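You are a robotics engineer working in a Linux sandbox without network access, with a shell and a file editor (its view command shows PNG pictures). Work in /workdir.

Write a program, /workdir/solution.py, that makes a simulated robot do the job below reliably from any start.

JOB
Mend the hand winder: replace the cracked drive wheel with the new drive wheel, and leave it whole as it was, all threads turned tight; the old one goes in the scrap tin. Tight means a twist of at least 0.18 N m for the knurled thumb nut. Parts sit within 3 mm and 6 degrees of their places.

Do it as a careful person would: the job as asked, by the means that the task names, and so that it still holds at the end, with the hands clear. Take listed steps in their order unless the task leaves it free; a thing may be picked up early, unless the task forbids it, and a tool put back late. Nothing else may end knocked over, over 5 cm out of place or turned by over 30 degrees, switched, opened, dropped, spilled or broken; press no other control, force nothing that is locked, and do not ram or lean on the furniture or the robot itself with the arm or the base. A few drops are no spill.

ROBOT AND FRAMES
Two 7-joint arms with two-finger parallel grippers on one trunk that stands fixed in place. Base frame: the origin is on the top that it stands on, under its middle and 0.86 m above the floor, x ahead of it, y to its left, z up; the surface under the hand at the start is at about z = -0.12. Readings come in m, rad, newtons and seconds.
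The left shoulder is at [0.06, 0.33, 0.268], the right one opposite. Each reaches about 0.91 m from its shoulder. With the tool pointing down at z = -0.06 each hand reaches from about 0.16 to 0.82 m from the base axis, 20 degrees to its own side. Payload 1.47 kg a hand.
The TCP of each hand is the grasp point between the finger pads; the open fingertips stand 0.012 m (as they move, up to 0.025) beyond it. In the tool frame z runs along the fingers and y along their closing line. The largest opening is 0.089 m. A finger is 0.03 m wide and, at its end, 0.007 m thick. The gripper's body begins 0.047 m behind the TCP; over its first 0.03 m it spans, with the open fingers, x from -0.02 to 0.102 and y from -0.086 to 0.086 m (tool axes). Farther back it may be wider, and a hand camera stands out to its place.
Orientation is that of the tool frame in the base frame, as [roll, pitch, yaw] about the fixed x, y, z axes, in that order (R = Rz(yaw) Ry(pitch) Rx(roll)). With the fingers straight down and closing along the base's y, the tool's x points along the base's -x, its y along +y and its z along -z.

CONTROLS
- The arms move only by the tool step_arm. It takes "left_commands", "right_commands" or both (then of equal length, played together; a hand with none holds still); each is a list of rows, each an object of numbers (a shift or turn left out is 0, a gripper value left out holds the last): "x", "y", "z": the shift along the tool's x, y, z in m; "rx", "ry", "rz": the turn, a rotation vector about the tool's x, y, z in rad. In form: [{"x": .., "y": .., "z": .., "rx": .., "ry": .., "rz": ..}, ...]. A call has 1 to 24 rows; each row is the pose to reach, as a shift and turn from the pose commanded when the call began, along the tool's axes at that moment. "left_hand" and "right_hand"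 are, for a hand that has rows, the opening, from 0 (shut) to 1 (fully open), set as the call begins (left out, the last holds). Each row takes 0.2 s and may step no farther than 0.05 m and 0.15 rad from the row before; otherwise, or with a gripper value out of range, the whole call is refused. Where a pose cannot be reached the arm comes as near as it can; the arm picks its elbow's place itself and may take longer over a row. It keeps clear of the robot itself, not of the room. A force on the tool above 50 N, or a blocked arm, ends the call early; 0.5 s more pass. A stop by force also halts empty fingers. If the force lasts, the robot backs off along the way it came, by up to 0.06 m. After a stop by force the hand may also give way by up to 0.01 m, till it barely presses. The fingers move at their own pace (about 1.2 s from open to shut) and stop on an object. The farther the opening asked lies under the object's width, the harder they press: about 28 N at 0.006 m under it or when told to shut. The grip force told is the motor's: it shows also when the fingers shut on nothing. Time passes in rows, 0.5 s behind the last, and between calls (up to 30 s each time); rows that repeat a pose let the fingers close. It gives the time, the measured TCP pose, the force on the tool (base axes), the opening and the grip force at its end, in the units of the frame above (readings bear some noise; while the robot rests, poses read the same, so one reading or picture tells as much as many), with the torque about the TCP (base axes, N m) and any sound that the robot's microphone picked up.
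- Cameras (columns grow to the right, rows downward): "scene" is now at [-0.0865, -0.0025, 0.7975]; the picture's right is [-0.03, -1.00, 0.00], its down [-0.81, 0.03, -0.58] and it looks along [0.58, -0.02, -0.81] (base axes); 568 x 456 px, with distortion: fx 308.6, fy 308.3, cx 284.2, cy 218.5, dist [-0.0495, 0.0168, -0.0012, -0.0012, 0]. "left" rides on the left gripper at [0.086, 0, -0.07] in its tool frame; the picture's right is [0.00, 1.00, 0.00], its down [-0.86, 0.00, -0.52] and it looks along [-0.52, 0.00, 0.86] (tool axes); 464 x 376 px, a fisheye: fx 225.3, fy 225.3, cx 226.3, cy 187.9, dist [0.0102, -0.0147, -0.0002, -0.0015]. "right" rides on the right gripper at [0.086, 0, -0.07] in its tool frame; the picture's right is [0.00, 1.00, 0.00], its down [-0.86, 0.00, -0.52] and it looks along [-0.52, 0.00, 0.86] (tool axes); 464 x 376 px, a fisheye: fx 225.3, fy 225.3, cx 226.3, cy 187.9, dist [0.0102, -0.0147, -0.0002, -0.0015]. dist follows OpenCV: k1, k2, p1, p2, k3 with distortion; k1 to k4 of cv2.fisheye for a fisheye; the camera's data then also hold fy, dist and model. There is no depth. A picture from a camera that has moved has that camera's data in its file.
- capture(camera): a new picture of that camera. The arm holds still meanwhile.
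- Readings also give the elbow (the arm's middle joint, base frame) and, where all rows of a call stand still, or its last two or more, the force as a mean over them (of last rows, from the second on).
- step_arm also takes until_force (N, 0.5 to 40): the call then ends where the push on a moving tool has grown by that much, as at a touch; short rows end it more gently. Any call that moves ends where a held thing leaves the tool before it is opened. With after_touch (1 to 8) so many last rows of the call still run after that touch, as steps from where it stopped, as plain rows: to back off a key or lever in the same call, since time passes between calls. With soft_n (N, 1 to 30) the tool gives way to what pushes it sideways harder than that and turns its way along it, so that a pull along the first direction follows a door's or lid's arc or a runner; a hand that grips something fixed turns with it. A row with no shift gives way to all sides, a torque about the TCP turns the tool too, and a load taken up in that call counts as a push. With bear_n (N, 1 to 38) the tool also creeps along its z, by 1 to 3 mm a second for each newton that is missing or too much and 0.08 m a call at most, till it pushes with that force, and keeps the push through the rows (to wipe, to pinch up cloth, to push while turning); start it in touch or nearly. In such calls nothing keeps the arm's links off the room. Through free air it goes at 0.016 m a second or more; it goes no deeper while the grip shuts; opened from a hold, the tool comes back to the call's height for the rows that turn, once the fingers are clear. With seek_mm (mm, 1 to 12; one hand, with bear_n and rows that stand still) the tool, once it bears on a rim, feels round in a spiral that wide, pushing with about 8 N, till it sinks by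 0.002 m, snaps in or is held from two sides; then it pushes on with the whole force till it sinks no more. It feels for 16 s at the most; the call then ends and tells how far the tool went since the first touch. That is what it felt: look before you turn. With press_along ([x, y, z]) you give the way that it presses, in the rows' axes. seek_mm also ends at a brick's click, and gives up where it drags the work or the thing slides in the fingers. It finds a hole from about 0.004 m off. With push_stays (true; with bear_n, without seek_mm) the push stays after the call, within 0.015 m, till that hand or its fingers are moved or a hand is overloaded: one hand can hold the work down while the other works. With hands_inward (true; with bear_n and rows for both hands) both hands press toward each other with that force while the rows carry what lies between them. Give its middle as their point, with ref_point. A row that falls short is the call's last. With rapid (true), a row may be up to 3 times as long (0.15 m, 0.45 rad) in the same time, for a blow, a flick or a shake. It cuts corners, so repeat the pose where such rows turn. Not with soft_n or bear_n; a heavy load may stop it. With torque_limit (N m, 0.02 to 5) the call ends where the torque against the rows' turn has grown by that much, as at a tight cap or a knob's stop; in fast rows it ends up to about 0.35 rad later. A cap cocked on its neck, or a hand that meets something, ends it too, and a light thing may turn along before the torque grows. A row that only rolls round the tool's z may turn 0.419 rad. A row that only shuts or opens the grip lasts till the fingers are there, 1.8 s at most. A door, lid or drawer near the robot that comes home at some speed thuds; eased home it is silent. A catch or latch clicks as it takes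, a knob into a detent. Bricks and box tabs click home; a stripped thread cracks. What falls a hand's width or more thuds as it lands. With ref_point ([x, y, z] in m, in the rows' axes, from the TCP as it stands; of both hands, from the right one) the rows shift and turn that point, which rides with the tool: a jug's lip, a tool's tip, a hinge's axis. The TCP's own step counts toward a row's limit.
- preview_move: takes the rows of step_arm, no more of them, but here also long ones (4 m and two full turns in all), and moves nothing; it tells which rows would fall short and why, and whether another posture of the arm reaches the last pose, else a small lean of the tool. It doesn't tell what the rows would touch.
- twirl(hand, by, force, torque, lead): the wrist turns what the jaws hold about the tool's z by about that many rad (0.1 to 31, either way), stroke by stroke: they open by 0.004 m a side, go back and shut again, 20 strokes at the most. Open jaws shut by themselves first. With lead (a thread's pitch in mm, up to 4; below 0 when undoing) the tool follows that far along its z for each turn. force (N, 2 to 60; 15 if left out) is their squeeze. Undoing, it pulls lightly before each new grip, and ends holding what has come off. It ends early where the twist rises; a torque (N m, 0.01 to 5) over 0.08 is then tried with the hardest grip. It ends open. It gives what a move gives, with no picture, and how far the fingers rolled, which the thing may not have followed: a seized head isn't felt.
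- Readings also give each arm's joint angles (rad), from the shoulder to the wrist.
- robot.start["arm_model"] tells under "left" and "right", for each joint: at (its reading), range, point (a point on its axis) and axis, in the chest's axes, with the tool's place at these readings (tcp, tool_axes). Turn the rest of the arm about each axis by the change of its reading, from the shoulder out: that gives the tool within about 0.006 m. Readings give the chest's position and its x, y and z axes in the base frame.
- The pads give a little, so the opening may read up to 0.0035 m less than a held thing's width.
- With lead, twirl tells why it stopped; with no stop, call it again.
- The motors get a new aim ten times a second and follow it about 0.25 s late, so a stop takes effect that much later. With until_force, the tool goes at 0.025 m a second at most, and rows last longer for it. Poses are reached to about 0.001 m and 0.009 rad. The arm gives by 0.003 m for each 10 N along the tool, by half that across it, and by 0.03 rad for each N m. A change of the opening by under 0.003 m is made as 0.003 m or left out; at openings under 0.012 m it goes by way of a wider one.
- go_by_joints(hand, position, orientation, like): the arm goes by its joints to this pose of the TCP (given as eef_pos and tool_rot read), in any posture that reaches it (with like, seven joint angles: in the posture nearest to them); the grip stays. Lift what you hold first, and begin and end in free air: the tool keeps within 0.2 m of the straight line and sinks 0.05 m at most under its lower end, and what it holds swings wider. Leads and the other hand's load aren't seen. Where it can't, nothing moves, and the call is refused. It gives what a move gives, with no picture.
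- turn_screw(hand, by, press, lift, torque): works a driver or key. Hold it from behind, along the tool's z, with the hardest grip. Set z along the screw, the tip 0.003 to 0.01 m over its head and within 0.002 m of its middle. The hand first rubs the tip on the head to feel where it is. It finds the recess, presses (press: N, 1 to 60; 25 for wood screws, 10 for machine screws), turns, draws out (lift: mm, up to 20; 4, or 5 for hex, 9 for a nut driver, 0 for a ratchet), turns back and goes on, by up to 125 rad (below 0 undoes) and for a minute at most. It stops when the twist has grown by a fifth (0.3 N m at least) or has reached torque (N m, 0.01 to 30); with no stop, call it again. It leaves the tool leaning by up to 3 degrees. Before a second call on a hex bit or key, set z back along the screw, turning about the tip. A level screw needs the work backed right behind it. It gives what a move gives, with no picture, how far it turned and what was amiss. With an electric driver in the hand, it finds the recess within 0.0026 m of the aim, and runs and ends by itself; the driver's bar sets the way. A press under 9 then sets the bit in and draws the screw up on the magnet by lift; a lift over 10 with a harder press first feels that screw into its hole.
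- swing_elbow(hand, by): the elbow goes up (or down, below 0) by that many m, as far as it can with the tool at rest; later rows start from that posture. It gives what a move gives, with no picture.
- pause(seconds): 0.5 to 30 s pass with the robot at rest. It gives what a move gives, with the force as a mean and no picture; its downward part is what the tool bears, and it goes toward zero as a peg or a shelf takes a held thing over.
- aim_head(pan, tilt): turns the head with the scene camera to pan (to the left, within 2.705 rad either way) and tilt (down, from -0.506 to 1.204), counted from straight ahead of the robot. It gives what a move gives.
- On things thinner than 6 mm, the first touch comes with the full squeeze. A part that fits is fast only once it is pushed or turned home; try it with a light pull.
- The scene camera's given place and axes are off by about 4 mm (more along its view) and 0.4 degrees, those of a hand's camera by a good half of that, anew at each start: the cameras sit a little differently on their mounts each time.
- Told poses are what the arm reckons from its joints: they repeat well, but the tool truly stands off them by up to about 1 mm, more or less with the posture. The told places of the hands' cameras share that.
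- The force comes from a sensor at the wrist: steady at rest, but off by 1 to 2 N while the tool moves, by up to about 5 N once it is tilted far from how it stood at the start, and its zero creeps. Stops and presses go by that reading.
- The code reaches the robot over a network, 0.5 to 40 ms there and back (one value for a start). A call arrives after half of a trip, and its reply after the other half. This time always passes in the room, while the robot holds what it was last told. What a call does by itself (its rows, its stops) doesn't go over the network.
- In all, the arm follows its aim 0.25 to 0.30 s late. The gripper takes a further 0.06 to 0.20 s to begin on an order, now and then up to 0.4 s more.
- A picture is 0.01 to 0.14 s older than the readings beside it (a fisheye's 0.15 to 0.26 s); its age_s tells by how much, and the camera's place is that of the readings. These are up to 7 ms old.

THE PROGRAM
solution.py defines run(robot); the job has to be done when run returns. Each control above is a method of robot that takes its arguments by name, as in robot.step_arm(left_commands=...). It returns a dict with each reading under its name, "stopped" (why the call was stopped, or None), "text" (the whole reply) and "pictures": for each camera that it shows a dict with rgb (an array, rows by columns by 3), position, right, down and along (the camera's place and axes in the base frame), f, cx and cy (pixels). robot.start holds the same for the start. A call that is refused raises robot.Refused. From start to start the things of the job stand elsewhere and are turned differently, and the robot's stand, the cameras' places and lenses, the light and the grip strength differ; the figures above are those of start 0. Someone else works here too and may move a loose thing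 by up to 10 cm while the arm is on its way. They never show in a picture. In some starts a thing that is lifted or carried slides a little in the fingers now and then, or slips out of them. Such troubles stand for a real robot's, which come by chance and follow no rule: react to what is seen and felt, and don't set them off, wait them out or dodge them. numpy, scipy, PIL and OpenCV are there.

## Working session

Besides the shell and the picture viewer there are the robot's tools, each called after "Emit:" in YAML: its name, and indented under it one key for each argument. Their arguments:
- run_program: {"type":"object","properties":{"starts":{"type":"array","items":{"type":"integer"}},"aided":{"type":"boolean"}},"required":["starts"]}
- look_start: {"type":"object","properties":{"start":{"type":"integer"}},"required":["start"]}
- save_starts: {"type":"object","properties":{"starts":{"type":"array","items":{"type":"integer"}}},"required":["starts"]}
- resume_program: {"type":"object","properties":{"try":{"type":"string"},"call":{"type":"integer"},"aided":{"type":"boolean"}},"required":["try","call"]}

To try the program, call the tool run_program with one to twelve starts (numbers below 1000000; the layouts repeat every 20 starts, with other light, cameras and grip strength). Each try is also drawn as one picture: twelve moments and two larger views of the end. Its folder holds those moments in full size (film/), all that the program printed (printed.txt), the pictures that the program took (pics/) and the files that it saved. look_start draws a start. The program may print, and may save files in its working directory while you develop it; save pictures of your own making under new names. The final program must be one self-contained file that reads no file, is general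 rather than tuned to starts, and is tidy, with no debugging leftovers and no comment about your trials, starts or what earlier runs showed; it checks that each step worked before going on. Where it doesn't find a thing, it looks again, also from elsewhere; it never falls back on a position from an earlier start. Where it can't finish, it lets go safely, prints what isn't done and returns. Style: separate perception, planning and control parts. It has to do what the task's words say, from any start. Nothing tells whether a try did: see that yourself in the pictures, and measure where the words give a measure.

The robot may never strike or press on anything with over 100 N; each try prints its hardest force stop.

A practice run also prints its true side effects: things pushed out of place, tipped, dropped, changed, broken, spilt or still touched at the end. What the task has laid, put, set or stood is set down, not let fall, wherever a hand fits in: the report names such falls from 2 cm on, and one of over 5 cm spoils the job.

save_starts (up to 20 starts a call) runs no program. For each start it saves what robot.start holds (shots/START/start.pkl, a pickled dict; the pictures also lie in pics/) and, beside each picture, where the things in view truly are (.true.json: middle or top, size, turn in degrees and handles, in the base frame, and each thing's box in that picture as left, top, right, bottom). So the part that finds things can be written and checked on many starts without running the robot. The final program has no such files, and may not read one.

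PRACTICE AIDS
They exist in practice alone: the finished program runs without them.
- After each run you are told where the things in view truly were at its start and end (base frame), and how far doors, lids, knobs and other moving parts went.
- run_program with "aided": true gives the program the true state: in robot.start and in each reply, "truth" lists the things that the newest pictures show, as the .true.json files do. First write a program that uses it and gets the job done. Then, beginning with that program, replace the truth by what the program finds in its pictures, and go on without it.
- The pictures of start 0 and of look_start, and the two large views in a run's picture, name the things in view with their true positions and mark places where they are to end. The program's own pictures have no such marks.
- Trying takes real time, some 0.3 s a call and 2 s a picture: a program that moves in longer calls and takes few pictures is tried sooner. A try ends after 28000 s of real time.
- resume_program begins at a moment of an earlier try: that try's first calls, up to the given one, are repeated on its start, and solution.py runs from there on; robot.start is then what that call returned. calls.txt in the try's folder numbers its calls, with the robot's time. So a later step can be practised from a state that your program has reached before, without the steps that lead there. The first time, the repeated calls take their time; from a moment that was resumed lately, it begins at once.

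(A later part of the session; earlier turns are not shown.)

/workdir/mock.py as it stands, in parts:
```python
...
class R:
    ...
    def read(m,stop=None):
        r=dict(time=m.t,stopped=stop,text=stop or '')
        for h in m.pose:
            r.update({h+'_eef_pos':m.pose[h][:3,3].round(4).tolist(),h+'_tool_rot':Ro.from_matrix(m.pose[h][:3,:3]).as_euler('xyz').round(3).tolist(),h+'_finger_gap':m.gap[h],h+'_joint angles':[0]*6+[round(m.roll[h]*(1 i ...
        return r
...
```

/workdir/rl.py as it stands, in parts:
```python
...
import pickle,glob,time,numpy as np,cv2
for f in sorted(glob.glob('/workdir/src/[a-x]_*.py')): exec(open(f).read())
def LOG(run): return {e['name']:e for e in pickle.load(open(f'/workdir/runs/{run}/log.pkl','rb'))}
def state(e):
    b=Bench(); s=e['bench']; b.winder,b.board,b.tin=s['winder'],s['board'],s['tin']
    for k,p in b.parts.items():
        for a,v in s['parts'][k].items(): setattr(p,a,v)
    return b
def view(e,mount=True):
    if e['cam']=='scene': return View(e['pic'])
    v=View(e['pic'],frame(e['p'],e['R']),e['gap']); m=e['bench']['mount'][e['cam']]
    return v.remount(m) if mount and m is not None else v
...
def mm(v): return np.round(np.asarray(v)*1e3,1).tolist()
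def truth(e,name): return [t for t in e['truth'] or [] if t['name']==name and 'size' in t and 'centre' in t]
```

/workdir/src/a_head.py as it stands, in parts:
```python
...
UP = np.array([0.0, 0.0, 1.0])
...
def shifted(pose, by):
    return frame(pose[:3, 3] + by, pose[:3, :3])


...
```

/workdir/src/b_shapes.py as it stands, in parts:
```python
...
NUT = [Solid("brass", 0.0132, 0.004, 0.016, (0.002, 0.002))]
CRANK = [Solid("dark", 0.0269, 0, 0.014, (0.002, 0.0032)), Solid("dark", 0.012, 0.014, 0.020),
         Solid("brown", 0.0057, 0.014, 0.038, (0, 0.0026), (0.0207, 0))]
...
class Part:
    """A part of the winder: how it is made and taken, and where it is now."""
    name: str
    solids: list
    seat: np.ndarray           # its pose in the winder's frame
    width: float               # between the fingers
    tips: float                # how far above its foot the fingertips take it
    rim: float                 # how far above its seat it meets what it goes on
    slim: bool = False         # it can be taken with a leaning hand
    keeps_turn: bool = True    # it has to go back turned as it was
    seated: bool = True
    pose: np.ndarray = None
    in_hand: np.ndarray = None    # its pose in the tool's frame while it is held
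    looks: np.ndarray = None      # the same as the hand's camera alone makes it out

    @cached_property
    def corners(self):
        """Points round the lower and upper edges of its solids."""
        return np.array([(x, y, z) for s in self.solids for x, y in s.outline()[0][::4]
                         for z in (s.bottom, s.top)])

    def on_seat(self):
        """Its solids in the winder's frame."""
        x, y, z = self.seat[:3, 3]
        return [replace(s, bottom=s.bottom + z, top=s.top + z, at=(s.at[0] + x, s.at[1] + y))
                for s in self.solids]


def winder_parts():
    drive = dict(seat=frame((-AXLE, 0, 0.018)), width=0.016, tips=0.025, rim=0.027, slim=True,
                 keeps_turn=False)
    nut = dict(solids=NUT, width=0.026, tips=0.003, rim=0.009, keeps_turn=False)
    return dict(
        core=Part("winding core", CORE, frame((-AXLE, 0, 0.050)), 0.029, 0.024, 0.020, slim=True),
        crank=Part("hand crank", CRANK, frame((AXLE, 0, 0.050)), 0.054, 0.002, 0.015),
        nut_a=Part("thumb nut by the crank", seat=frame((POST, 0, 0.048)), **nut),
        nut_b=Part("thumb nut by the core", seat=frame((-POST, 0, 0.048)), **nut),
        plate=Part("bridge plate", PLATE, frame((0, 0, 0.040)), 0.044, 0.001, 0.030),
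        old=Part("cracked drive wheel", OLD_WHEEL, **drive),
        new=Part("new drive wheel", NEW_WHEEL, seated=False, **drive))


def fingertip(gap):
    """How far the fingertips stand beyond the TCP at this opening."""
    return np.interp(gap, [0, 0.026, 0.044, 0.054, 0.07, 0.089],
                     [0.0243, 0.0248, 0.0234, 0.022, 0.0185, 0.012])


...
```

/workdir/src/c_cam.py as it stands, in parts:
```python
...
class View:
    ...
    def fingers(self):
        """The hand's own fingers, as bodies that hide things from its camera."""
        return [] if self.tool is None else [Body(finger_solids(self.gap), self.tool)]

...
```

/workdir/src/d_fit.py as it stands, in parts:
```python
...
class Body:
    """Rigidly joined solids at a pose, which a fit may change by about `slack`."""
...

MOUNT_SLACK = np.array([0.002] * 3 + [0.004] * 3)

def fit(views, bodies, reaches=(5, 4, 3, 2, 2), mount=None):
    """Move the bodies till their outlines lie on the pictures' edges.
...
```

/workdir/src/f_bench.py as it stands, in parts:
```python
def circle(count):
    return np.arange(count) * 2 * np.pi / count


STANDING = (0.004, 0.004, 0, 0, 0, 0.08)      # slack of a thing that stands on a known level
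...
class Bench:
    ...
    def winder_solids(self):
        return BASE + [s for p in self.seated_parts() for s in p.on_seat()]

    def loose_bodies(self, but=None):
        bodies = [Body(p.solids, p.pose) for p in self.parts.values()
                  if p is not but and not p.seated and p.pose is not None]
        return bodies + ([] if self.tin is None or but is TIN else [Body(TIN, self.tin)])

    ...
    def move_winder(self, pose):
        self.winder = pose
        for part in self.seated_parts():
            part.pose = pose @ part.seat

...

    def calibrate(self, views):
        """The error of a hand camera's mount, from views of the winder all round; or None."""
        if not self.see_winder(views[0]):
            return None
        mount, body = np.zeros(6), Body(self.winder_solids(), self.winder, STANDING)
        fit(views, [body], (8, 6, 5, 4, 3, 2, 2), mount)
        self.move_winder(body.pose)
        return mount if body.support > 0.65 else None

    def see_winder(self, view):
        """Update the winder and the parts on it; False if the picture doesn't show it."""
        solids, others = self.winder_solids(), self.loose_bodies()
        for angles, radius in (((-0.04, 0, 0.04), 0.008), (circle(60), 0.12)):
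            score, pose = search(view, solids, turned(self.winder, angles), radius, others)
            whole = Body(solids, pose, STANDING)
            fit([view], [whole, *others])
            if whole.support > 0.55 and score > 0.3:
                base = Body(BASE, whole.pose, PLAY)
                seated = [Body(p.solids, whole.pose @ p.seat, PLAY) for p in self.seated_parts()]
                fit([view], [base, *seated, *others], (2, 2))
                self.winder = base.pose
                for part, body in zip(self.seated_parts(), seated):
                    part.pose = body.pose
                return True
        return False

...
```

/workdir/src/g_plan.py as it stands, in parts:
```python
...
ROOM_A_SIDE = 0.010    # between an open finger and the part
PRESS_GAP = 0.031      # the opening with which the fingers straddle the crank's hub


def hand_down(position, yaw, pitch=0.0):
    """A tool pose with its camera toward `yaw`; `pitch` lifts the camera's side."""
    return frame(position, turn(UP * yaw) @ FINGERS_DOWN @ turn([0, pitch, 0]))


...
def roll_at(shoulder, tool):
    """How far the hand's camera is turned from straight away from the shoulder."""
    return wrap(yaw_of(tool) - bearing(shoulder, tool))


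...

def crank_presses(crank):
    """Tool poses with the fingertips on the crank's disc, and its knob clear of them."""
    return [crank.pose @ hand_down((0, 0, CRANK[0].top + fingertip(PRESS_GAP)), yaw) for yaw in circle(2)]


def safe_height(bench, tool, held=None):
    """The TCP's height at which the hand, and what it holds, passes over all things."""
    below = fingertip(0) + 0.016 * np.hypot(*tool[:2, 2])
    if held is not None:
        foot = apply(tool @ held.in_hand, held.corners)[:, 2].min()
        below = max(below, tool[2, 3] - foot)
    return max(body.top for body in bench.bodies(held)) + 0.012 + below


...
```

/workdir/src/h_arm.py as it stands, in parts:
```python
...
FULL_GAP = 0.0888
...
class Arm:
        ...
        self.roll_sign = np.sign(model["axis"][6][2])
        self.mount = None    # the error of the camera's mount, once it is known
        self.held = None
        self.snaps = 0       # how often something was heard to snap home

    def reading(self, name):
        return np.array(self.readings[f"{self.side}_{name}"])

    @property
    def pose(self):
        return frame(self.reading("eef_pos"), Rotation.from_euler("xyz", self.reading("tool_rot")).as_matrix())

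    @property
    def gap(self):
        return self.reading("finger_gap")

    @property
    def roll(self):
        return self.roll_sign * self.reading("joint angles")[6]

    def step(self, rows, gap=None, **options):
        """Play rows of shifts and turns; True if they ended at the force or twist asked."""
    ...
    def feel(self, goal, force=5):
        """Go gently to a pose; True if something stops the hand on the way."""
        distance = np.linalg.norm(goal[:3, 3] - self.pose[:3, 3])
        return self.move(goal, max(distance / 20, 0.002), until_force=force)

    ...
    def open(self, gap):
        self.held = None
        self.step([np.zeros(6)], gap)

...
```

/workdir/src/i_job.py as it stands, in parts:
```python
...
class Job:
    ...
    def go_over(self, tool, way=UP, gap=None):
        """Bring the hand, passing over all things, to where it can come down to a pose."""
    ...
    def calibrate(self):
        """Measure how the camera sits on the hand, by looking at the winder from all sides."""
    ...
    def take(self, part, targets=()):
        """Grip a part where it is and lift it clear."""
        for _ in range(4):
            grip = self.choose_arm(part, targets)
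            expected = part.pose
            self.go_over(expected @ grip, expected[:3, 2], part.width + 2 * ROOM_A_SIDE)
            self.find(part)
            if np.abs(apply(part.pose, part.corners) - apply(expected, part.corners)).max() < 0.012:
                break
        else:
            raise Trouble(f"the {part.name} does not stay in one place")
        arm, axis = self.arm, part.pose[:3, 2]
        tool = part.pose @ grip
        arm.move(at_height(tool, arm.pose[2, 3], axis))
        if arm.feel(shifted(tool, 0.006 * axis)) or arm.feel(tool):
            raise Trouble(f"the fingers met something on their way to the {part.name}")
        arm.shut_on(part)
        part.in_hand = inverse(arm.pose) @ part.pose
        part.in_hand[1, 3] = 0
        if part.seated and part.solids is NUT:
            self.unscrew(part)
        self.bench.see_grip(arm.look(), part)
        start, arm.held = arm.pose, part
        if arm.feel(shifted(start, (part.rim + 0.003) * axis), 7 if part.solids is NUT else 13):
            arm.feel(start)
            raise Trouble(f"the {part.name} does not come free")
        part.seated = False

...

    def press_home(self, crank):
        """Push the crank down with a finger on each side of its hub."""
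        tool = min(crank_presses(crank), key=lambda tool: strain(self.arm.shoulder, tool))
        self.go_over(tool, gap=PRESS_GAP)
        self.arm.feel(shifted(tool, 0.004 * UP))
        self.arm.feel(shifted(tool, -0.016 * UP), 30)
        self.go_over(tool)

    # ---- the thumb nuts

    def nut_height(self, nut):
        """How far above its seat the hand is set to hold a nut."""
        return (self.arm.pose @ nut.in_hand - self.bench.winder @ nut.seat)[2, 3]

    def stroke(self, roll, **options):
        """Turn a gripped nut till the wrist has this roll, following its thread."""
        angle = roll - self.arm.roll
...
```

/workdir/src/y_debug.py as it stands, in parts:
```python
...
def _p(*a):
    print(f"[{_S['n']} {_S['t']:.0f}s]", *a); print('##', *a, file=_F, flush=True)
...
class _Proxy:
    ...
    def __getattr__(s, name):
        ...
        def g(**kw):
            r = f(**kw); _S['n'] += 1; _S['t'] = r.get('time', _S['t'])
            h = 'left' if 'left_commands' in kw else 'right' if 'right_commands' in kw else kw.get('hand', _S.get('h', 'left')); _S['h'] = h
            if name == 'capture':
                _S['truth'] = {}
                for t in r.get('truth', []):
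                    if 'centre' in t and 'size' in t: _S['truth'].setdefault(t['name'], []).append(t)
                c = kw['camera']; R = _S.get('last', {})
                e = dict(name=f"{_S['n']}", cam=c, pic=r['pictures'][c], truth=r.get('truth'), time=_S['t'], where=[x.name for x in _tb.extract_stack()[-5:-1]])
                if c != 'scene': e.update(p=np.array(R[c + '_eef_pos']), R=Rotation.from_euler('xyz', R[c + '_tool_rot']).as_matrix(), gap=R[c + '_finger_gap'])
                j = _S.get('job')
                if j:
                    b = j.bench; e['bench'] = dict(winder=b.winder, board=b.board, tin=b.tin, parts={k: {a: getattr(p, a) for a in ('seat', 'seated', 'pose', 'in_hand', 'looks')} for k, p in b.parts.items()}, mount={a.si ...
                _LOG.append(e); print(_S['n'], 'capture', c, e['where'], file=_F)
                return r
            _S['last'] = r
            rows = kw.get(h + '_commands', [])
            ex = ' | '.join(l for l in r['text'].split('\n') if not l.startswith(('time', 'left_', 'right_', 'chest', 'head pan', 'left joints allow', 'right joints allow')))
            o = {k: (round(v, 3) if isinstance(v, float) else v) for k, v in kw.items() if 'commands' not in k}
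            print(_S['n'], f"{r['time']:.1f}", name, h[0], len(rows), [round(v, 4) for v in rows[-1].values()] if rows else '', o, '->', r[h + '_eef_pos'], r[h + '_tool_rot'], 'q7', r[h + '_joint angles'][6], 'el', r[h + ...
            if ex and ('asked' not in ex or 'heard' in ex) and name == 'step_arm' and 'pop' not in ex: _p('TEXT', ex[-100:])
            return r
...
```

```bash
cd /workdir && cat > ed.py <<'EOF'
def sub(f, a, b):
    s = open(f).read(); assert s.count(a) == 1, (f, a[:60], s.count(a)); open(f, 'w').write(s.replace(a, b))
def cut(f, a, b, new=''):
    s = open(f).read(); assert s.count(a) == 1, (f, a, s.count(a)); i = s.index(a); j = s.index(b, i + 1) if b else len(s); open(f, 'w').write(s[:i] + new + s[j:])
A, B, C, D, E, F, G, H, J, Y = ('/workdir/src/' + n + '.py' for n in 'a_head b_shapes c_cam d_fit e_find f_bench g_plan h_arm i_job y_debug'.split())
EOF
python - <<'EOF'
from ed import *
cut(F, '    def calibrate(self, views):', '    def see_winder', '''    def calibrate(self, views):
        """The error of a hand camera's mount, from views of the winder all round; or None."""
        solids, mount = self.winder_solids(), np.zeros(6)
        body = Body(solids, self.winder, STANDING)
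        fit(views, [body, *self.loose_bodies()], (10, 8, 6, 5, 4, 3, 2, 2), mount)
        if body.support < 0.65:
            return None
        self.move_winder(body.pose)
        return mount

''')
sub(D, "MOUNT_SLACK = np.array([0.002] * 3 + [0.004] * 3)", "MOUNT_SLACK = np.array([0.003] * 3 + [0.004] * 3)")
sub(B, "    keeps_turn: bool = True ", "    pull: float = 10           # the most that it may take to draw it off\n    keeps_turn: bool = True ")
sub(B, "rim=0.009, keeps_turn=False)", "rim=0.009, pull=7, keeps_turn=False)")
sub(B, "0.054, 0.002, 0.015),", "0.054, 0.002, 0.015, pull=22),")
sub(J, "        if arm.feel(shifted(start, (part.rim + 0.003) * axis), 7 if part.solids is NUT else 13):", "        if arm.feel(shifted(start, (part.rim + 0.003) * axis), part.pull) or arm.load > 8:")
sub(H, '''    @property
    def roll(self):''', '''    @property
    def load(self):
        return -self.reading("contact_force")[2]

    @property
    def roll(self):''')
cut(J, '    def press_home', '    # ---- the thumb nuts', '''    def press_home(self, crank):
        """Push on the crank's hub with shut fingers."""
        arm = self.arm
        tool = min(crank_presses(crank), key=lambda tool: abs(roll_at(arm.shoulder, tool) - arm.roll))
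        self.go_over(tool)
        arm.step([np.zeros(6)], 0)
        arm.feel(shifted(tool, 0.005 * UP))
        arm.feel(shifted(tool, -0.016 * UP), 30)
        arm.feel(shifted(tool, 0.02 * UP), 10)
        self.go_over(tool, gap=FULL_GAP)

''')
cut(G, 'def crank_presses', 'def safe_height', '''def crank_presses(crank):
    """Tool poses with the shut fingertips on the crank's hub, a little away from its knob."""
    return [crank.pose @ hand_down((-0.005, 0, CRANK[1].top + fingertip(0)), yaw) for yaw in circle(2)]


''')
sub(G, "PRESS_GAP = 0.031      # the opening with which the fingers straddle the crank's hub\n", "")
sub(Y, "'left joints allow', 'right joints allow')", "'left joints allow', 'right joints allow', 'stops so far')")
sub(Y, "if ex and ('asked' not in ex or 'heard' in ex) and name == 'step_arm' and 'pop' not in ex: _p('TEXT', ex[-100:])", "if ex and ('asked' not in ex or 'heard' in ex) and name == 'step_arm' and 'pop' not in ex: _p('TEXT', ex[:60])")
EOF
cat > t16.py <<'EOF'
exec(open('rl.py').read())
import os
for d in sorted(glob.glob('runs/017_*')):
    L=list(LOG(d[5:]).values()); C=[e for e in L if e['where'][-2]=='calibrate' and e['where'][-1]=='look']
    for k in range(0,min(len(C),12),4):
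        es=C[k:k+4]; b=state(es[0]); vs=[view(e,False) for e in es]
        body=Body(b.winder_solids(),b.winder,STANDING); m=np.zeros(6); fit(vs,[body,*b.loose_bodies()],(10,8,6,5,4,3,2,2),m)
        print(d[9:],es[0]['cam'],round(body.support,2),mm(m),mm(body.pose[:2,3]-truth(es[0],'winder base')[0]['centre'][:2]))
EOF
python t16.py
```

```text
start0 right 0.88 [1.3, -1.3, -1.1, 0.1, -0.8, 0.2] [-0.8, -0.4]
start1 right 0.89 [1.8, 1.2, 0.2, 1.3, -0.2, -0.1] [1.2, 0.2]
start1 left 0.79 [4.7, -1.0, -4.3, -1.3, -2.1, 0.2] [0.5, -0.4]
start1 left 0.78 [4.5, -1.1, -4.4, -1.4, -1.6, 0.2] [0.7, -0.3]
start10 left 0.87 [-1.7, 1.7, -1.0, 3.5, -3.7, -0.2] [0.0, -0.1]
start11 right 0.88 [1.7, 2.2, 0.4, -0.7, -1.0, -0.3] [-0.4, 0.5]
start11 left 0.77 [-2.5, -1.6, 1.1, -1.6, -3.0, 0.2] [-0.1, -0.3]
start19 right 0.89 [-1.0, -1.2, -1.0, -2.2, -1.8, 0.2] [-1.1, 0.0]
start19 left 0.77 [6.1, -0.1, -7.2, 1.9, -3.8, -0.0] [-0.4, 0.2]
start19 left 0.78 [5.7, 0.0, -7.6, 1.9, -0.7, 0.0] [-0.6, 0.1]
start2 left 0.92 [0.3, 0.3, -0.8, -3.7, -2.7, -0.1] [-0.7, 0.4]
start3 right 0.89 [-1.7, 1.2, 2.0, -6.2, -1.4, -0.3] [-0.3, 0.8]
start3 left 0.81 [0.4, -0.9, 3.2, -2.8, -2.3, 0.2] [0.5, 0.6]
start4 right 0.9 [-2.8, 1.3, 1.2, -0.7, 0.8, -0.2] [-1.0, -0.9]
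start4 left 0.77 [-2.0, 0.7, 3.9, -2.3, 1.3, -0.3] [-0.6, 0.1]
start4 left 0.8 [-2.0, 1.0, 3.9, -0.6, 1.5, -0.1] [-0.6, 0.3]
start5 left 0.87 [2.0, -0.8, -5.7, 1.7, -6.8, 0.2] [0.4, -0.5]
start5 left 0.86 [1.9, -0.7, -5.5, 2.4, -6.2, 0.1] [0.2, -0.4]
start5 left 0.86 [2.0, -0.7, -5.8, 2.0, -6.4, -0.1] [0.3, -0.5]
start7 left 0.89 [5.4, -2.1, -2.1, -3.3, -0.4, 0.4] [-0.6, -0.2]
start8 right 0.86 [-0.9, 1.1, 2.3, 0.5, -3.3, -0.2] [-0.9, 0.2]
start8 left 0.78 [0.6, 0.6, 3.8, -4.1, -2.3, -0.0] [-0.7, -0.1]
start8 left 0.81 [0.5, 0.3, 3.8, -5.4, -1.7, 0.0] [-0.8, -0.2]
start9 left 0.83 [0.8, 0.7, -2.6, -1.6, -0.8, -0.0] [-0.2, 0.8]
```

```bash
cd /workdir; ls; wc -l src/*; cat build.sh; cat src/a_head.py src/b_shapes.py src/c_cam.py src/d_fit.py
```

```text
ba.py
build.sh
dev.py
ed.py
ev.py
exp1.py
exp10.py
exp2.py
exp3.py
exp4.py
exp5.py
exp6.py
exp7.py
exp8.py
exp9.py
explib.py
geo0.py
lm.py
mock.py
mont.py
pics
pv.py
rl.py
runs
sh2.py
shots
show.py
solution.py
src
src_bak1
start0
summ.py
summ.txt
t1.py
t10.py
t11.py
t12.py
t13.py
t14.py
t15.py
t16.py
t2.py
t3.py
t4.py
t5.py
t6.py
t7.py
t8.py
t9.py
v
   79 src/a_head.py
  178 src/b_shapes.py
  110 src/c_cam.py
  116 src/d_fit.py
  126 src/dc.py
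   74 src/e_find.py
  209 src/f_bench.py
  193 src/g_plan.py
  106 src/h_arm.py
  369 src/i_job.py
   89 src/y_debug.py
 1649 total
#!/bin/bash
cd /workdir
if [ "$1" = final ]; then cat src/[a-x]_*.py > solution.py; else cat src/[a-y]_*.py > solution.py; fi
python -m pyflakes solution.py 2>/dev/null | head; python -c "import ast;ast.parse(open('solution.py').read())"; wc -l solution.py
"""Mend the hand winder: swap its cracked drive wheel for the new one.

The winder comes apart in the reverse of its leaflet's order (core, crank, thumb nuts,
bridge plate, drive wheel) and goes together again in the leaflet's order.  The file has
five parts: shapes, perception, planning, control and the job itself.  Units are m, rad,
N and s; a pose is a 4 x 4 matrix in the base frame unless its name says otherwise.
"""
from dataclasses import dataclass, replace
from functools import cached_property

import cv2
import numpy as np
from scipy import ndimage
from scipy.spatial.transform import Rotation

UP = np.array([0.0, 0.0, 1.0])


class Trouble(Exception):
    """A step did not work out."""


def wrap(angle):
    return (angle + np.pi) % (2 * np.pi) - np.pi


def unit(v):
    return v / np.maximum(np.linalg.norm(v, axis=-1, keepdims=True), 1e-12)


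def turn(rotvec):
    return Rotation.from_rotvec(rotvec).as_matrix()


def rotvec(matrix):
    return Rotation.from_matrix(matrix).as_rotvec()


def frame(position=(0, 0, 0), axes=None):
    pose = np.eye(4)
    pose[:3, 3] = position
    if axes is not None:
        pose[:3, :3] = axes
    return pose


def upright(position, yaw=0.0):
    return frame(position, turn(UP * yaw))


def inverse(pose):
    return frame(-pose[:3, :3].T @ pose[:3, 3], pose[:3, :3].T)


def apply(pose, points):
    return np.asarray(points) @ pose[:3, :3].T + pose[:3, 3]


def shifted(pose, by):
    return frame(pose[:3, 3] + by, pose[:3, :3])


def nudged(pose, step, axes):
    """The pose shifted by step[:3] and turned in place by step[3:], in another pose's axes."""
    shift, spin = step.reshape(2, 3) @ axes[:3, :3].T
    return frame(pose[:3, 3] + shift, turn(spin) @ pose[:3, :3])


def yaw_of(pose):
    return np.arctan2(pose[1, 0], pose[0, 0])


def lean_of(pose):
    return np.arccos(np.clip(pose[2, 2], -1, 1))


def apart(a, b):
    """Level distance between two poses."""
    return np.linalg.norm(a[:2, 3] - b[:2, 3])


# ======================================================================================
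# Shapes
# ======================================================================================

@dataclass
class Solid:
    """An upright prism on a rounded rectangle; with no `half` sizes it is a cylinder."""
    colour: str
    radius: float
    bottom: float
    top: float
    fillets: tuple = (0.0, 0.001)   # radii of its lower and upper edge
    at: tuple = (0.0, 0.0)
    half: tuple = None
    holes: tuple = ()               # (x, radius) of round holes on the prism's middle line
    taper: float = 0.0              # how much smaller the radius is at the top

    def outline(self):
        """Points round the prism and its holes, each with the normal of its wall."""
        straight = np.array(self.half) - self.radius if self.half else np.zeros(2)
        count = int(np.clip(self.radius / 0.0012, 4, 18)) * 4
        angles = (np.arange(count) + 0.5) * 2 * np.pi / count
        normals = [np.c_[np.cos(angles), np.sin(angles)]]
        points = [normals[0] * self.radius + np.sign(normals[0]) * straight]
        for k in (0, 1) if self.half else ():
            n = max(2, round(straight[1 - k] / 0.0015))
            for side in (-1, 1):
                wall, run = np.eye(2)[k] * side, np.eye(2)[1 - k] * straight[1 - k]
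                points.append(wall * self.half[k] + np.outer(np.linspace(-1, 1, n), run))
                normals.append(np.tile(wall, (n, 1)))
        for x, radius in self.holes:
            points.append([x, 0] + normals[0] * radius)
            normals.append(-normals[0])
        return np.vstack(points) + self.at, np.vstack(normals)

    def contour(self, eye):
        """Where the prism's surface turns away from the eye: points and outward normals."""
        xy, wall = self.outline()
        facing = np.sum(wall * (eye[:2] - xy), axis=1) > 0
        wall = np.c_[wall, np.zeros(len(wall))]
        points, normals = [], []
        for z, way, fillet, inset in ((self.bottom, -1, self.fillets[0], 0),
                                      (self.top, 1, self.fillets[1], self.taper)):
            on = facing != (way * (eye[2] - z) > 0)
            rim = np.c_[xy[on], np.full(on.sum(), z)] - inset * wall[on]
            between = wall[on] + way * UP
            out = unit(np.cross(np.cross(UP, wall[on]), rim - eye))
            out *= np.sign(np.sum(out * between, axis=1, keepdims=True))
            points.append(rim + fillet * (out - between))
            normals.append(out)
        to_eye = eye[:2] - self.at
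        if not self.half and np.linalg.norm(to_eye) > 1.1 * self.radius:
            zs = np.arange(self.bottom + self.fillets[0], self.top - self.fillets[1], 0.0015)
            radii = np.interp(zs, [self.bottom, self.top], [self.radius, self.radius - self.taper])
            for side in (-1, 1):
                a = np.arctan2(*to_eye[::-1]) + side * np.arccos(self.radius / np.linalg.norm(to_eye))
                out = np.array([np.cos(a), np.sin(a), 0])
                points.append([*self.at, 0] + np.outer(radii, out) + np.outer(zs, UP))
                normals.append(np.tile(out, (len(zs), 1)))
        return np.vstack(points), np.vstack(normals)

    def hit(self, eye, rays):
        """How far along each ray from the eye the prism begins; infinite on a miss."""
        eye = eye - [*self.at, 0]
        rays = np.where(np.abs(rays) < 1e-9, 1e-9, rays)

        def between(k, low, high):
            a, b = (low - eye[k]) / rays[:, k], (high - eye[k]) / rays[:, k]
            return np.minimum(a, b), np.maximum(a, b)

        spans = [between(2, self.bottom, self.top)]
        if self.half:
            spans += [between(k, -self.half[k], self.half[k]) for k in (0, 1)]
        else:
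            level = np.sum(rays[:, :2] ** 2, axis=1)
            middle = -(rays[:, :2] @ eye[:2]) / level
            reach = middle ** 2 - (eye[:2] @ eye[:2] - self.radius ** 2) / level
            reach = np.sign(reach) * np.sqrt(np.abs(reach))
            spans.append((middle - reach, middle + reach))
        near, far = np.max([s[0] for s in spans], axis=0), np.min([s[1] for s in spans], axis=0)
        solid = (near < far) & (near > 0)
        for x, radius in self.holes:
            ends = [eye[:2] + rays[:, :2] * t[:, None] - [x, 0] for t in (near, far)]
            solid &= np.maximum(*(np.linalg.norm(e, axis=1) for e in ends)) > radius
        return np.where(solid, near, np.inf)

    def beside(self, points):
        """How far each point lies outside the prism's footprint."""
        straight = np.array(self.half) - self.radius if self.half else 0
        outside = np.maximum(np.abs(points[..., :2] - self.at) - straight, 0)
        return np.maximum(np.linalg.norm(outside, axis=-1) - self.radius, 0)


AXLE, POST = 0.0288, 0.09     # from the winder's middle; its x points to the flywheel

BASE = [Solid("blue", 0.004, 0, 0.016, (0.005, 0.0038), half=(0.1075, 0.0499)),
        *[Solid("blue", 0.008, 0.016, 0.040, at=(x, 0)) for x in (-POST, POST)],
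        *[Solid("grey", 0.003, 0.040, 0.057, at=(x, 0)) for x in (-POST, POST)],
        Solid("grey", 0.0108, 0.016, 0.018, (0, 0), (-AXLE, 0)),
        Solid("grey", 0.004, 0.018, 0.045, (0, 0.002), (-AXLE, 0)),
        Solid("grey", 0.0379, 0.030, 0.032, (0.001, 0.001), (AXLE, 0)),
        Solid("grey", 0.0078, 0.032, 0.065, (0, 0.003), (AXLE, 0))]
SHAFT = [Solid("brass", 0.012, 0.014, 0.0145, (0, 0)), Solid("brass", 0.0081, 0.0145, 0.052, (0, 0.004))]
OLD_WHEEL = [Solid("dark", 0.019, 0, 0.014, (0.002, 0.002)), *SHAFT]
NEW_WHEEL = [Solid("red", 0.019, 0, 0.014, (0.002, 0.002)), *SHAFT]
PLATE = [Solid("grey", 0.012, 0, 0.008, (0, 0), half=(0.105, 0.022),
               holes=((-POST, 0.0041), (-AXLE, 0.0091), (AXLE, 0.0091), (POST, 0.0041)))]
NUT = [Solid("brass", 0.0132, 0.004, 0.016, (0.002, 0.002))]
CRANK = [Solid("dark", 0.0269, 0, 0.014, (0.002, 0.0032)), Solid("dark", 0.012, 0.014, 0.020),
         Solid("brown", 0.0057, 0.014, 0.038, (0, 0.0026), (0.0207, 0))]
CORE = [Solid("brass", 0.0219, 0, 0.0037, (0.0005, 0.0005)),
        Solid("brass", 0.0152, 0.0037, 0.062, (0, 0.0028), taper=0.0026)]
TIN = [Solid("grey", 0.012, 0.026, 0.028, (0, 0), half=(0.054, 0.054))]
TIN_FLOOR = 0.004
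BOARD_HALF, BOARD_THICK = np.array([0.32, 0.16]), 0.008
BOARD = [Solid("grey", 0.002, -0.0001, 0, (0, 0), half=(0.3125, 0.1525))]    # inside its red border


@dataclass(eq=False)
class Part:
    """A part of the winder: how it is made and taken, and where it is now."""
    name: str
    solids: list
    seat: np.ndarray           # its pose in the winder's frame
    width: float               # between the fingers
    tips: float                # how far above its foot the fingertips take it
    rim: float                 # how far above its seat it meets what it goes on
    slim: bool = False         # it can be taken with a leaning hand
    pull: float = 10           # the most that it may take to draw it off
    keeps_turn: bool = True    # it has to go back turned as it was
    seated: bool = True
    pose: np.ndarray = None
    in_hand: np.ndarray = None    # its pose in the tool's frame while it is held
    looks: np.ndarray = None      # the same as the hand's camera alone makes it out

    @cached_property
    def corners(self):
        """Points round the lower and upper edges of its solids."""
        return np.array([(x, y, z) for s in self.solids for x, y in s.outline()[0][::4]
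                         for z in (s.bottom, s.top)])

    def on_seat(self):
        """Its solids in the winder's frame."""
        x, y, z = self.seat[:3, 3]
        return [replace(s, bottom=s.bottom + z, top=s.top + z, at=(s.at[0] + x, s.at[1] + y))
                for s in self.solids]


def winder_parts():
    drive = dict(seat=frame((-AXLE, 0, 0.018)), width=0.016, tips=0.025, rim=0.027, slim=True,
                 keeps_turn=False)
    nut = dict(solids=NUT, width=0.026, tips=0.003, rim=0.009, pull=7, keeps_turn=False)
    return dict(
        core=Part("winding core", CORE, frame((-AXLE, 0, 0.050)), 0.029, 0.024, 0.020, slim=True),
        crank=Part("hand crank", CRANK, frame((AXLE, 0, 0.050)), 0.054, 0.002, 0.015, pull=22),
        nut_a=Part("thumb nut by the crank", seat=frame((POST, 0, 0.048)), **nut),
        nut_b=Part("thumb nut by the core", seat=frame((-POST, 0, 0.048)), **nut),
        plate=Part("bridge plate", PLATE, frame((0, 0, 0.040)), 0.044, 0.001, 0.030),
        old=Part("cracked drive wheel", OLD_WHEEL, **drive),
        new=Part("new drive wheel", NEW_WHEEL, seated=False, **drive))


def fingertip(gap):
    """How far the fingertips stand beyond the TCP at this opening."""
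    return np.interp(gap, [0, 0.026, 0.044, 0.054, 0.07, 0.089],
                     [0.0243, 0.0248, 0.0234, 0.022, 0.0185, 0.012])


def finger_solids(gap):
    """Both fingers in the tool's frame: the thin ends, the thicker middles, the linkages."""
    tip = fingertip(gap)
    return [Solid("dark", 0.001, back, front, at=(0, side * (gap + thick - 0.002) / 2),
                  half=(0.016, thick / 2))
            for side in (-1, 1)
            for thick, back, front in ((0.010, tip - 0.02, tip + 0.001),
                                       (0.017, tip - 0.04, tip - 0.016), (0.05, -0.07, tip - 0.038))]


# ======================================================================================
# Perception
# ======================================================================================

def ramp(value, low, high):
    return np.clip((value - low) / (high - low), 0, 1)


class View:
    """One picture, with its lens and the pose of the camera that took it."""

    def __init__(self, picture, tool=None, gap=None):
        self.rgb = picture["rgb"].astype(np.float32)
        self.focal = np.array([picture["f"], picture.get("fy", picture["f"])])
        self.middle = np.array([picture["cx"], picture["cy"]])
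        self.dist = np.array(picture.get("dist", np.zeros(5)), float)
        self.fisheye = picture.get("model") == "fisheye"
        axes = np.column_stack([picture[k] for k in ("right", "down", "along")])
        self.told = frame(picture["position"], turn(rotvec(axes)))
        self.pose, self.tool, self.gap = self.told, tool, gap

    def remount(self, mount):
        """Correct a hand camera's pose by its mount's error: a shift and turn in tool axes."""
        self.pose = nudged(self.told, mount, self.tool)
        return self

    @property
    def eye(self):
        return self.pose[:3, 3]

    def project(self, points):
        local = (np.asarray(points) - self.eye) @ self.pose[:3, :3]
        if self.fisheye:
            off_axis = np.maximum(np.linalg.norm(local[..., :2], axis=-1), 1e-9)
            angle = np.arctan2(off_axis, local[..., 2])
            bent = angle * np.polyval([*self.dist[3::-1], 1], angle ** 2)
            return local[..., :2] * (bent / off_axis)[..., None] * self.focal + self.middle
        x, y = (np.clip(local[..., k] / np.maximum(local[..., 2], 1e-6), -2, 2) for k in (0, 1))
        k1, k2, p1, p2, k3 = self.dist
        r2 = x * x + y * y
        scale = np.polyval([k3, k2, k1, 1], r2)
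        return np.stack([x * scale + 2 * p1 * x * y + p2 * (r2 + 2 * x * x),
                         y * scale + 2 * p2 * x * y + p1 * (r2 + 2 * y * y)], -1) * self.focal + self.middle

    def rays(self, pixels):
        flat = (np.asarray(pixels, float).reshape(-1, 2) - self.middle) / self.focal
        if self.fisheye:
            bent = np.maximum(np.linalg.norm(flat, axis=1), 1e-9)
            angle = bent
            for _ in range(4):
                angle = bent / np.polyval([*self.dist[3::-1], 1], angle ** 2)
            local = np.c_[flat * (np.sin(angle) / bent)[:, None], np.cos(angle)]
        else:
            flat = cv2.undistortPoints(flat[:, None], np.eye(3), self.dist)[:, 0]
            local = unit(np.c_[flat, np.ones(len(flat))])
        return local @ self.pose[:3, :3].T

    def on_level(self, pixels, z):
        rays = self.rays(pixels)
        return self.eye + rays * ((z - self.eye[2]) / np.minimum(rays[:, 2], -1e-3))[:, None]

    def shows(self, pixels):
        """Which pixels lie well inside the picture, and off the gripper's own body."""
        rows, columns = self.rgb.shape[:2]
        inside = np.all((pixels > 4) & (pixels < [columns - 5, rows - 5]), axis=-1)
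        if self.fisheye:
            flat = (pixels - self.middle) / self.focal
            inside &= (np.linalg.norm(flat, axis=-1) < 0.98) & (flat[..., 1] < 0.53)
        return inside

    def fingers(self):
        """The hand's own fingers, as bodies that hide things from its camera."""
        return [] if self.tool is None else [Body(finger_solids(self.gap), self.tool)]

    def sample(self, image, pixels):
        """The image's values at pixel places given in an array of any shape."""
        places = np.moveaxis(pixels[..., ::-1], -1, 0)
        planes = np.moveaxis(np.atleast_3d(image), -1, 0)
        return np.stack([ndimage.map_coordinates(p, places, order=1, mode="nearest") for p in planes], -1)

    @cached_property
    def likeness(self):
        """For each of the parts' colours, how like it each pixel is (0 to 1)."""
        red, green, blue = np.moveaxis(np.log(cv2.GaussianBlur(self.rgb, (0, 0), 0.7) + 8), -1, 0)
        warm, yellow = red - green, green - blue
        for within in (0.25, 0.15, 0.1):    # take the light's own cast from what is nearly grey
            plain = (np.hypot(warm, yellow) < within) & (green > 4.3) & (red < 5.53)
            if plain.sum() > 500:
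                warm, yellow = warm - np.median(warm[plain]), yellow - np.median(yellow[plain])
        grey = ramp(np.hypot(warm, yellow), 0.38, 0.2)
        return {"blue": ramp(-warm - yellow, 0.15, 0.35) * ramp(yellow, -0.55, -0.35),
                "red": ramp(warm, 0.32, 0.55),
                "brass": ramp(yellow - warm, 0.08, 0.28) * ramp(yellow, 0.15, 0.35),
                "brown": ramp(warm, 0.12, 0.3),
                "dark": grey * ramp(green - np.percentile(green, 70), -0.25, -0.6),
                "grey": grey}

    @cached_property
    def edges(self):
        """For each of eight directions, how clear an edge across it lies near each pixel."""
        smooth = np.sqrt(cv2.GaussianBlur(self.rgb, (0, 0), 0.8))
        down, right = np.gradient(smooth, axis=(0, 1))
        maps = []
        for angle in np.arange(8) * np.pi / 8:
            across = np.linalg.norm(np.cos(angle) * right + np.sin(angle) * down, axis=2)
            along = np.linalg.norm(np.cos(angle) * down - np.sin(angle) * right, axis=2)
            maps.append(cv2.GaussianBlur(ramp(across - along, 0.05, 0.5), (0, 0), 0.8))
        return np.array(maps)


@dataclass
class Body:
    """Rigidly joined solids at a pose, which a fit may change by about `slack`."""
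    solids: list
    pose: np.ndarray
    slack: tuple = None    # shifts along and turns about its own axes; None if it only hides
    support: float = 0.0   # share of its outline that the last fit found in the pictures

    @property
    def top(self):
        return max(apply(self.pose, [*s.at, z])[2] for s in self.solids for z in (s.bottom, s.top))

    def beside(self, points):
        """How far each point lies outside the body's footprint."""
        local = apply(inverse(self.pose), points)
        return np.min([solid.beside(local) for solid in self.solids], axis=0)


def outline_seen(view, body, others):
    """A body's unhidden outline: points and normals in its frame, and the solid of each."""
    eye = apply(inverse(body.pose), view.eye)
    contours = [solid.contour(eye) for solid in body.solids]
    points, normals = (np.vstack(part) for part in zip(*contours))
    owner = np.repeat(np.arange(len(contours)), [len(c[0]) for c in contours])
    sight = apply(body.pose, points + 0.0005 * normals) - view.eye
    distance = np.linalg.norm(sight, axis=1)
    seen = view.shows(view.project(view.eye + sight))
    for other in [body, *others, *view.fingers()]:
        eye, rays = apply(inverse(other.pose), view.eye), unit(sight) @ other.pose[:3, :3]
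        for k, solid in enumerate(other.solids):
            own = (owner == k) & (other is body and not solid.holes)
            seen &= own | (solid.hit(eye, rays) > distance - 0.002)
    return points[seen], normals[seen], owner[seen]


def in_picture(view, pose, points, normals):
    """Outline points as pixels, with the direction across the outline in the picture."""
    pixels = view.project(apply(pose, points))
    return pixels, unit(view.project(apply(pose, points + 0.0002 * normals)) - pixels)


def nearest_edges(view, pixels, across, reach):
    """For each pixel the offset to the likeliest colour edge across it, and its clearness."""
    step = 0.5
    offsets = np.arange(-reach - 2, reach + 2.1, step)
    profile = view.sample(view.rgb, pixels[:, None] + offsets[:, None] * across[:, None])
    slope = np.linalg.norm(ndimage.gaussian_filter1d(profile, 1.2, axis=1, order=1), axis=2) / step
    before, here, after = slope[:, :-2], slope[:, 1:-1], slope[:, 2:]
    peak = (here >= before) & (here > after) & (np.abs(offsets[1:-1]) <= reach)
    merit = peak * np.sqrt(here) * np.exp(-(offsets[1:-1] / reach) ** 2)
    best = np.arange(len(pixels)), merit.argmax(axis=1)
    between = 0.5 * (before - after)[best] / np.minimum((before - 2 * here + after)[best], -1e-6)
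    clearness = peak[best] * np.clip((here[best] - 4) / 16, 0, 1)
    offset = offsets[1:-1][best[1]] + step * np.clip(between, -1, 1)
    # A bright side glows a little into a dark one.
    inner, outer = (view.sample(view.rgb, pixels + (offset + k)[:, None] * across).mean(axis=1)
                    for k in (-2, 2))
    return offset - 0.45 * (inner - outer) / (inner + outer + 20), clearness


def edge_offsets(view, body, others, reach):
    """Outline points in the base frame, how a shift of each shows, and where its edge lies."""
    points, normals, _ = outline_seen(view, body, others)
    pixels, across = in_picture(view, body.pose, points, normals)
    points = apply(body.pose, points)
    effect = np.stack([np.sum((view.project(points + 1e-5 * axis) - pixels) * across, axis=1) / 1e-5
                       for axis in np.eye(3)], axis=1)
    return (points, effect, *nearest_edges(view, pixels, across, reach))


def effect_of_step(levers, effect, axes):
    """How points' edges move with a shift along and a turn about the axes of a pose."""
    return np.c_[effect @ axes[:3, :3], np.cross(levers, effect) @ axes[:3, :3]]


MOUNT_SLACK = np.array([0.003] * 3 + [0.004] * 3)


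def fit(views, bodies, reaches=(5, 4, 3, 2, 2), mount=None):
    """Move the bodies till their outlines lie on the pictures' edges.

    With `mount` the error of the camera's mount is fitted too, in place.
    """
    free = [b for b in bodies if b.slack is not None]
    slack = np.maximum(np.concatenate([b.slack for b in free] + [MOUNT_SLACK]), 1e-7)
    change = np.concatenate([np.zeros(6 * len(free)), np.zeros(6) if mount is None else mount])
    for reach in reaches:
        rows, offsets, clearness, owner = [], [], [], []
        for view in views:
            for k, body in enumerate(free):
                points, effect, offset, clear = edge_offsets(
                    view, body, [b for b in bodies if b is not body], reach)
                row = np.zeros((len(points), len(slack)))
                row[:, 6 * k:6 * k + 6] = effect_of_step(points - body.pose[:3, 3], effect, body.pose)
                if mount is not None:
                    row[:, -6:] = -effect_of_step(points - view.eye, effect, view.tool)
                for pile, more in zip((rows, offsets, clearness, owner),
                                      (row, offset, clear, np.full(len(points), k))):
                    pile.append(more)
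        rows, offsets, clearness, owner = map(np.concatenate, (rows, offsets, clearness, owner))
        step = np.zeros(len(slack))
        for width in (reach, reach / 2, reach / 4):
            weight = 0.5 * clearness / (1 + ((offsets - rows @ step) / width) ** 2) ** 2
            step = np.linalg.solve((rows.T * weight) @ rows + np.diag(slack ** -2),
                                   (rows.T * weight) @ offsets - change / slack ** 2)
        change += step
        found = (clearness > 0.2) & (np.abs(offsets - rows @ step) < 1.0)
        for k, body in enumerate(free):
            body.pose = nudged(body.pose, step[6 * k:6 * k + 6], body.pose)
            body.support = found[owner == k].sum() / max(np.sum(owner == k), 15)
        if mount is not None:
            mount += step[-6:]
            for view in views:
                view.remount(mount)
```

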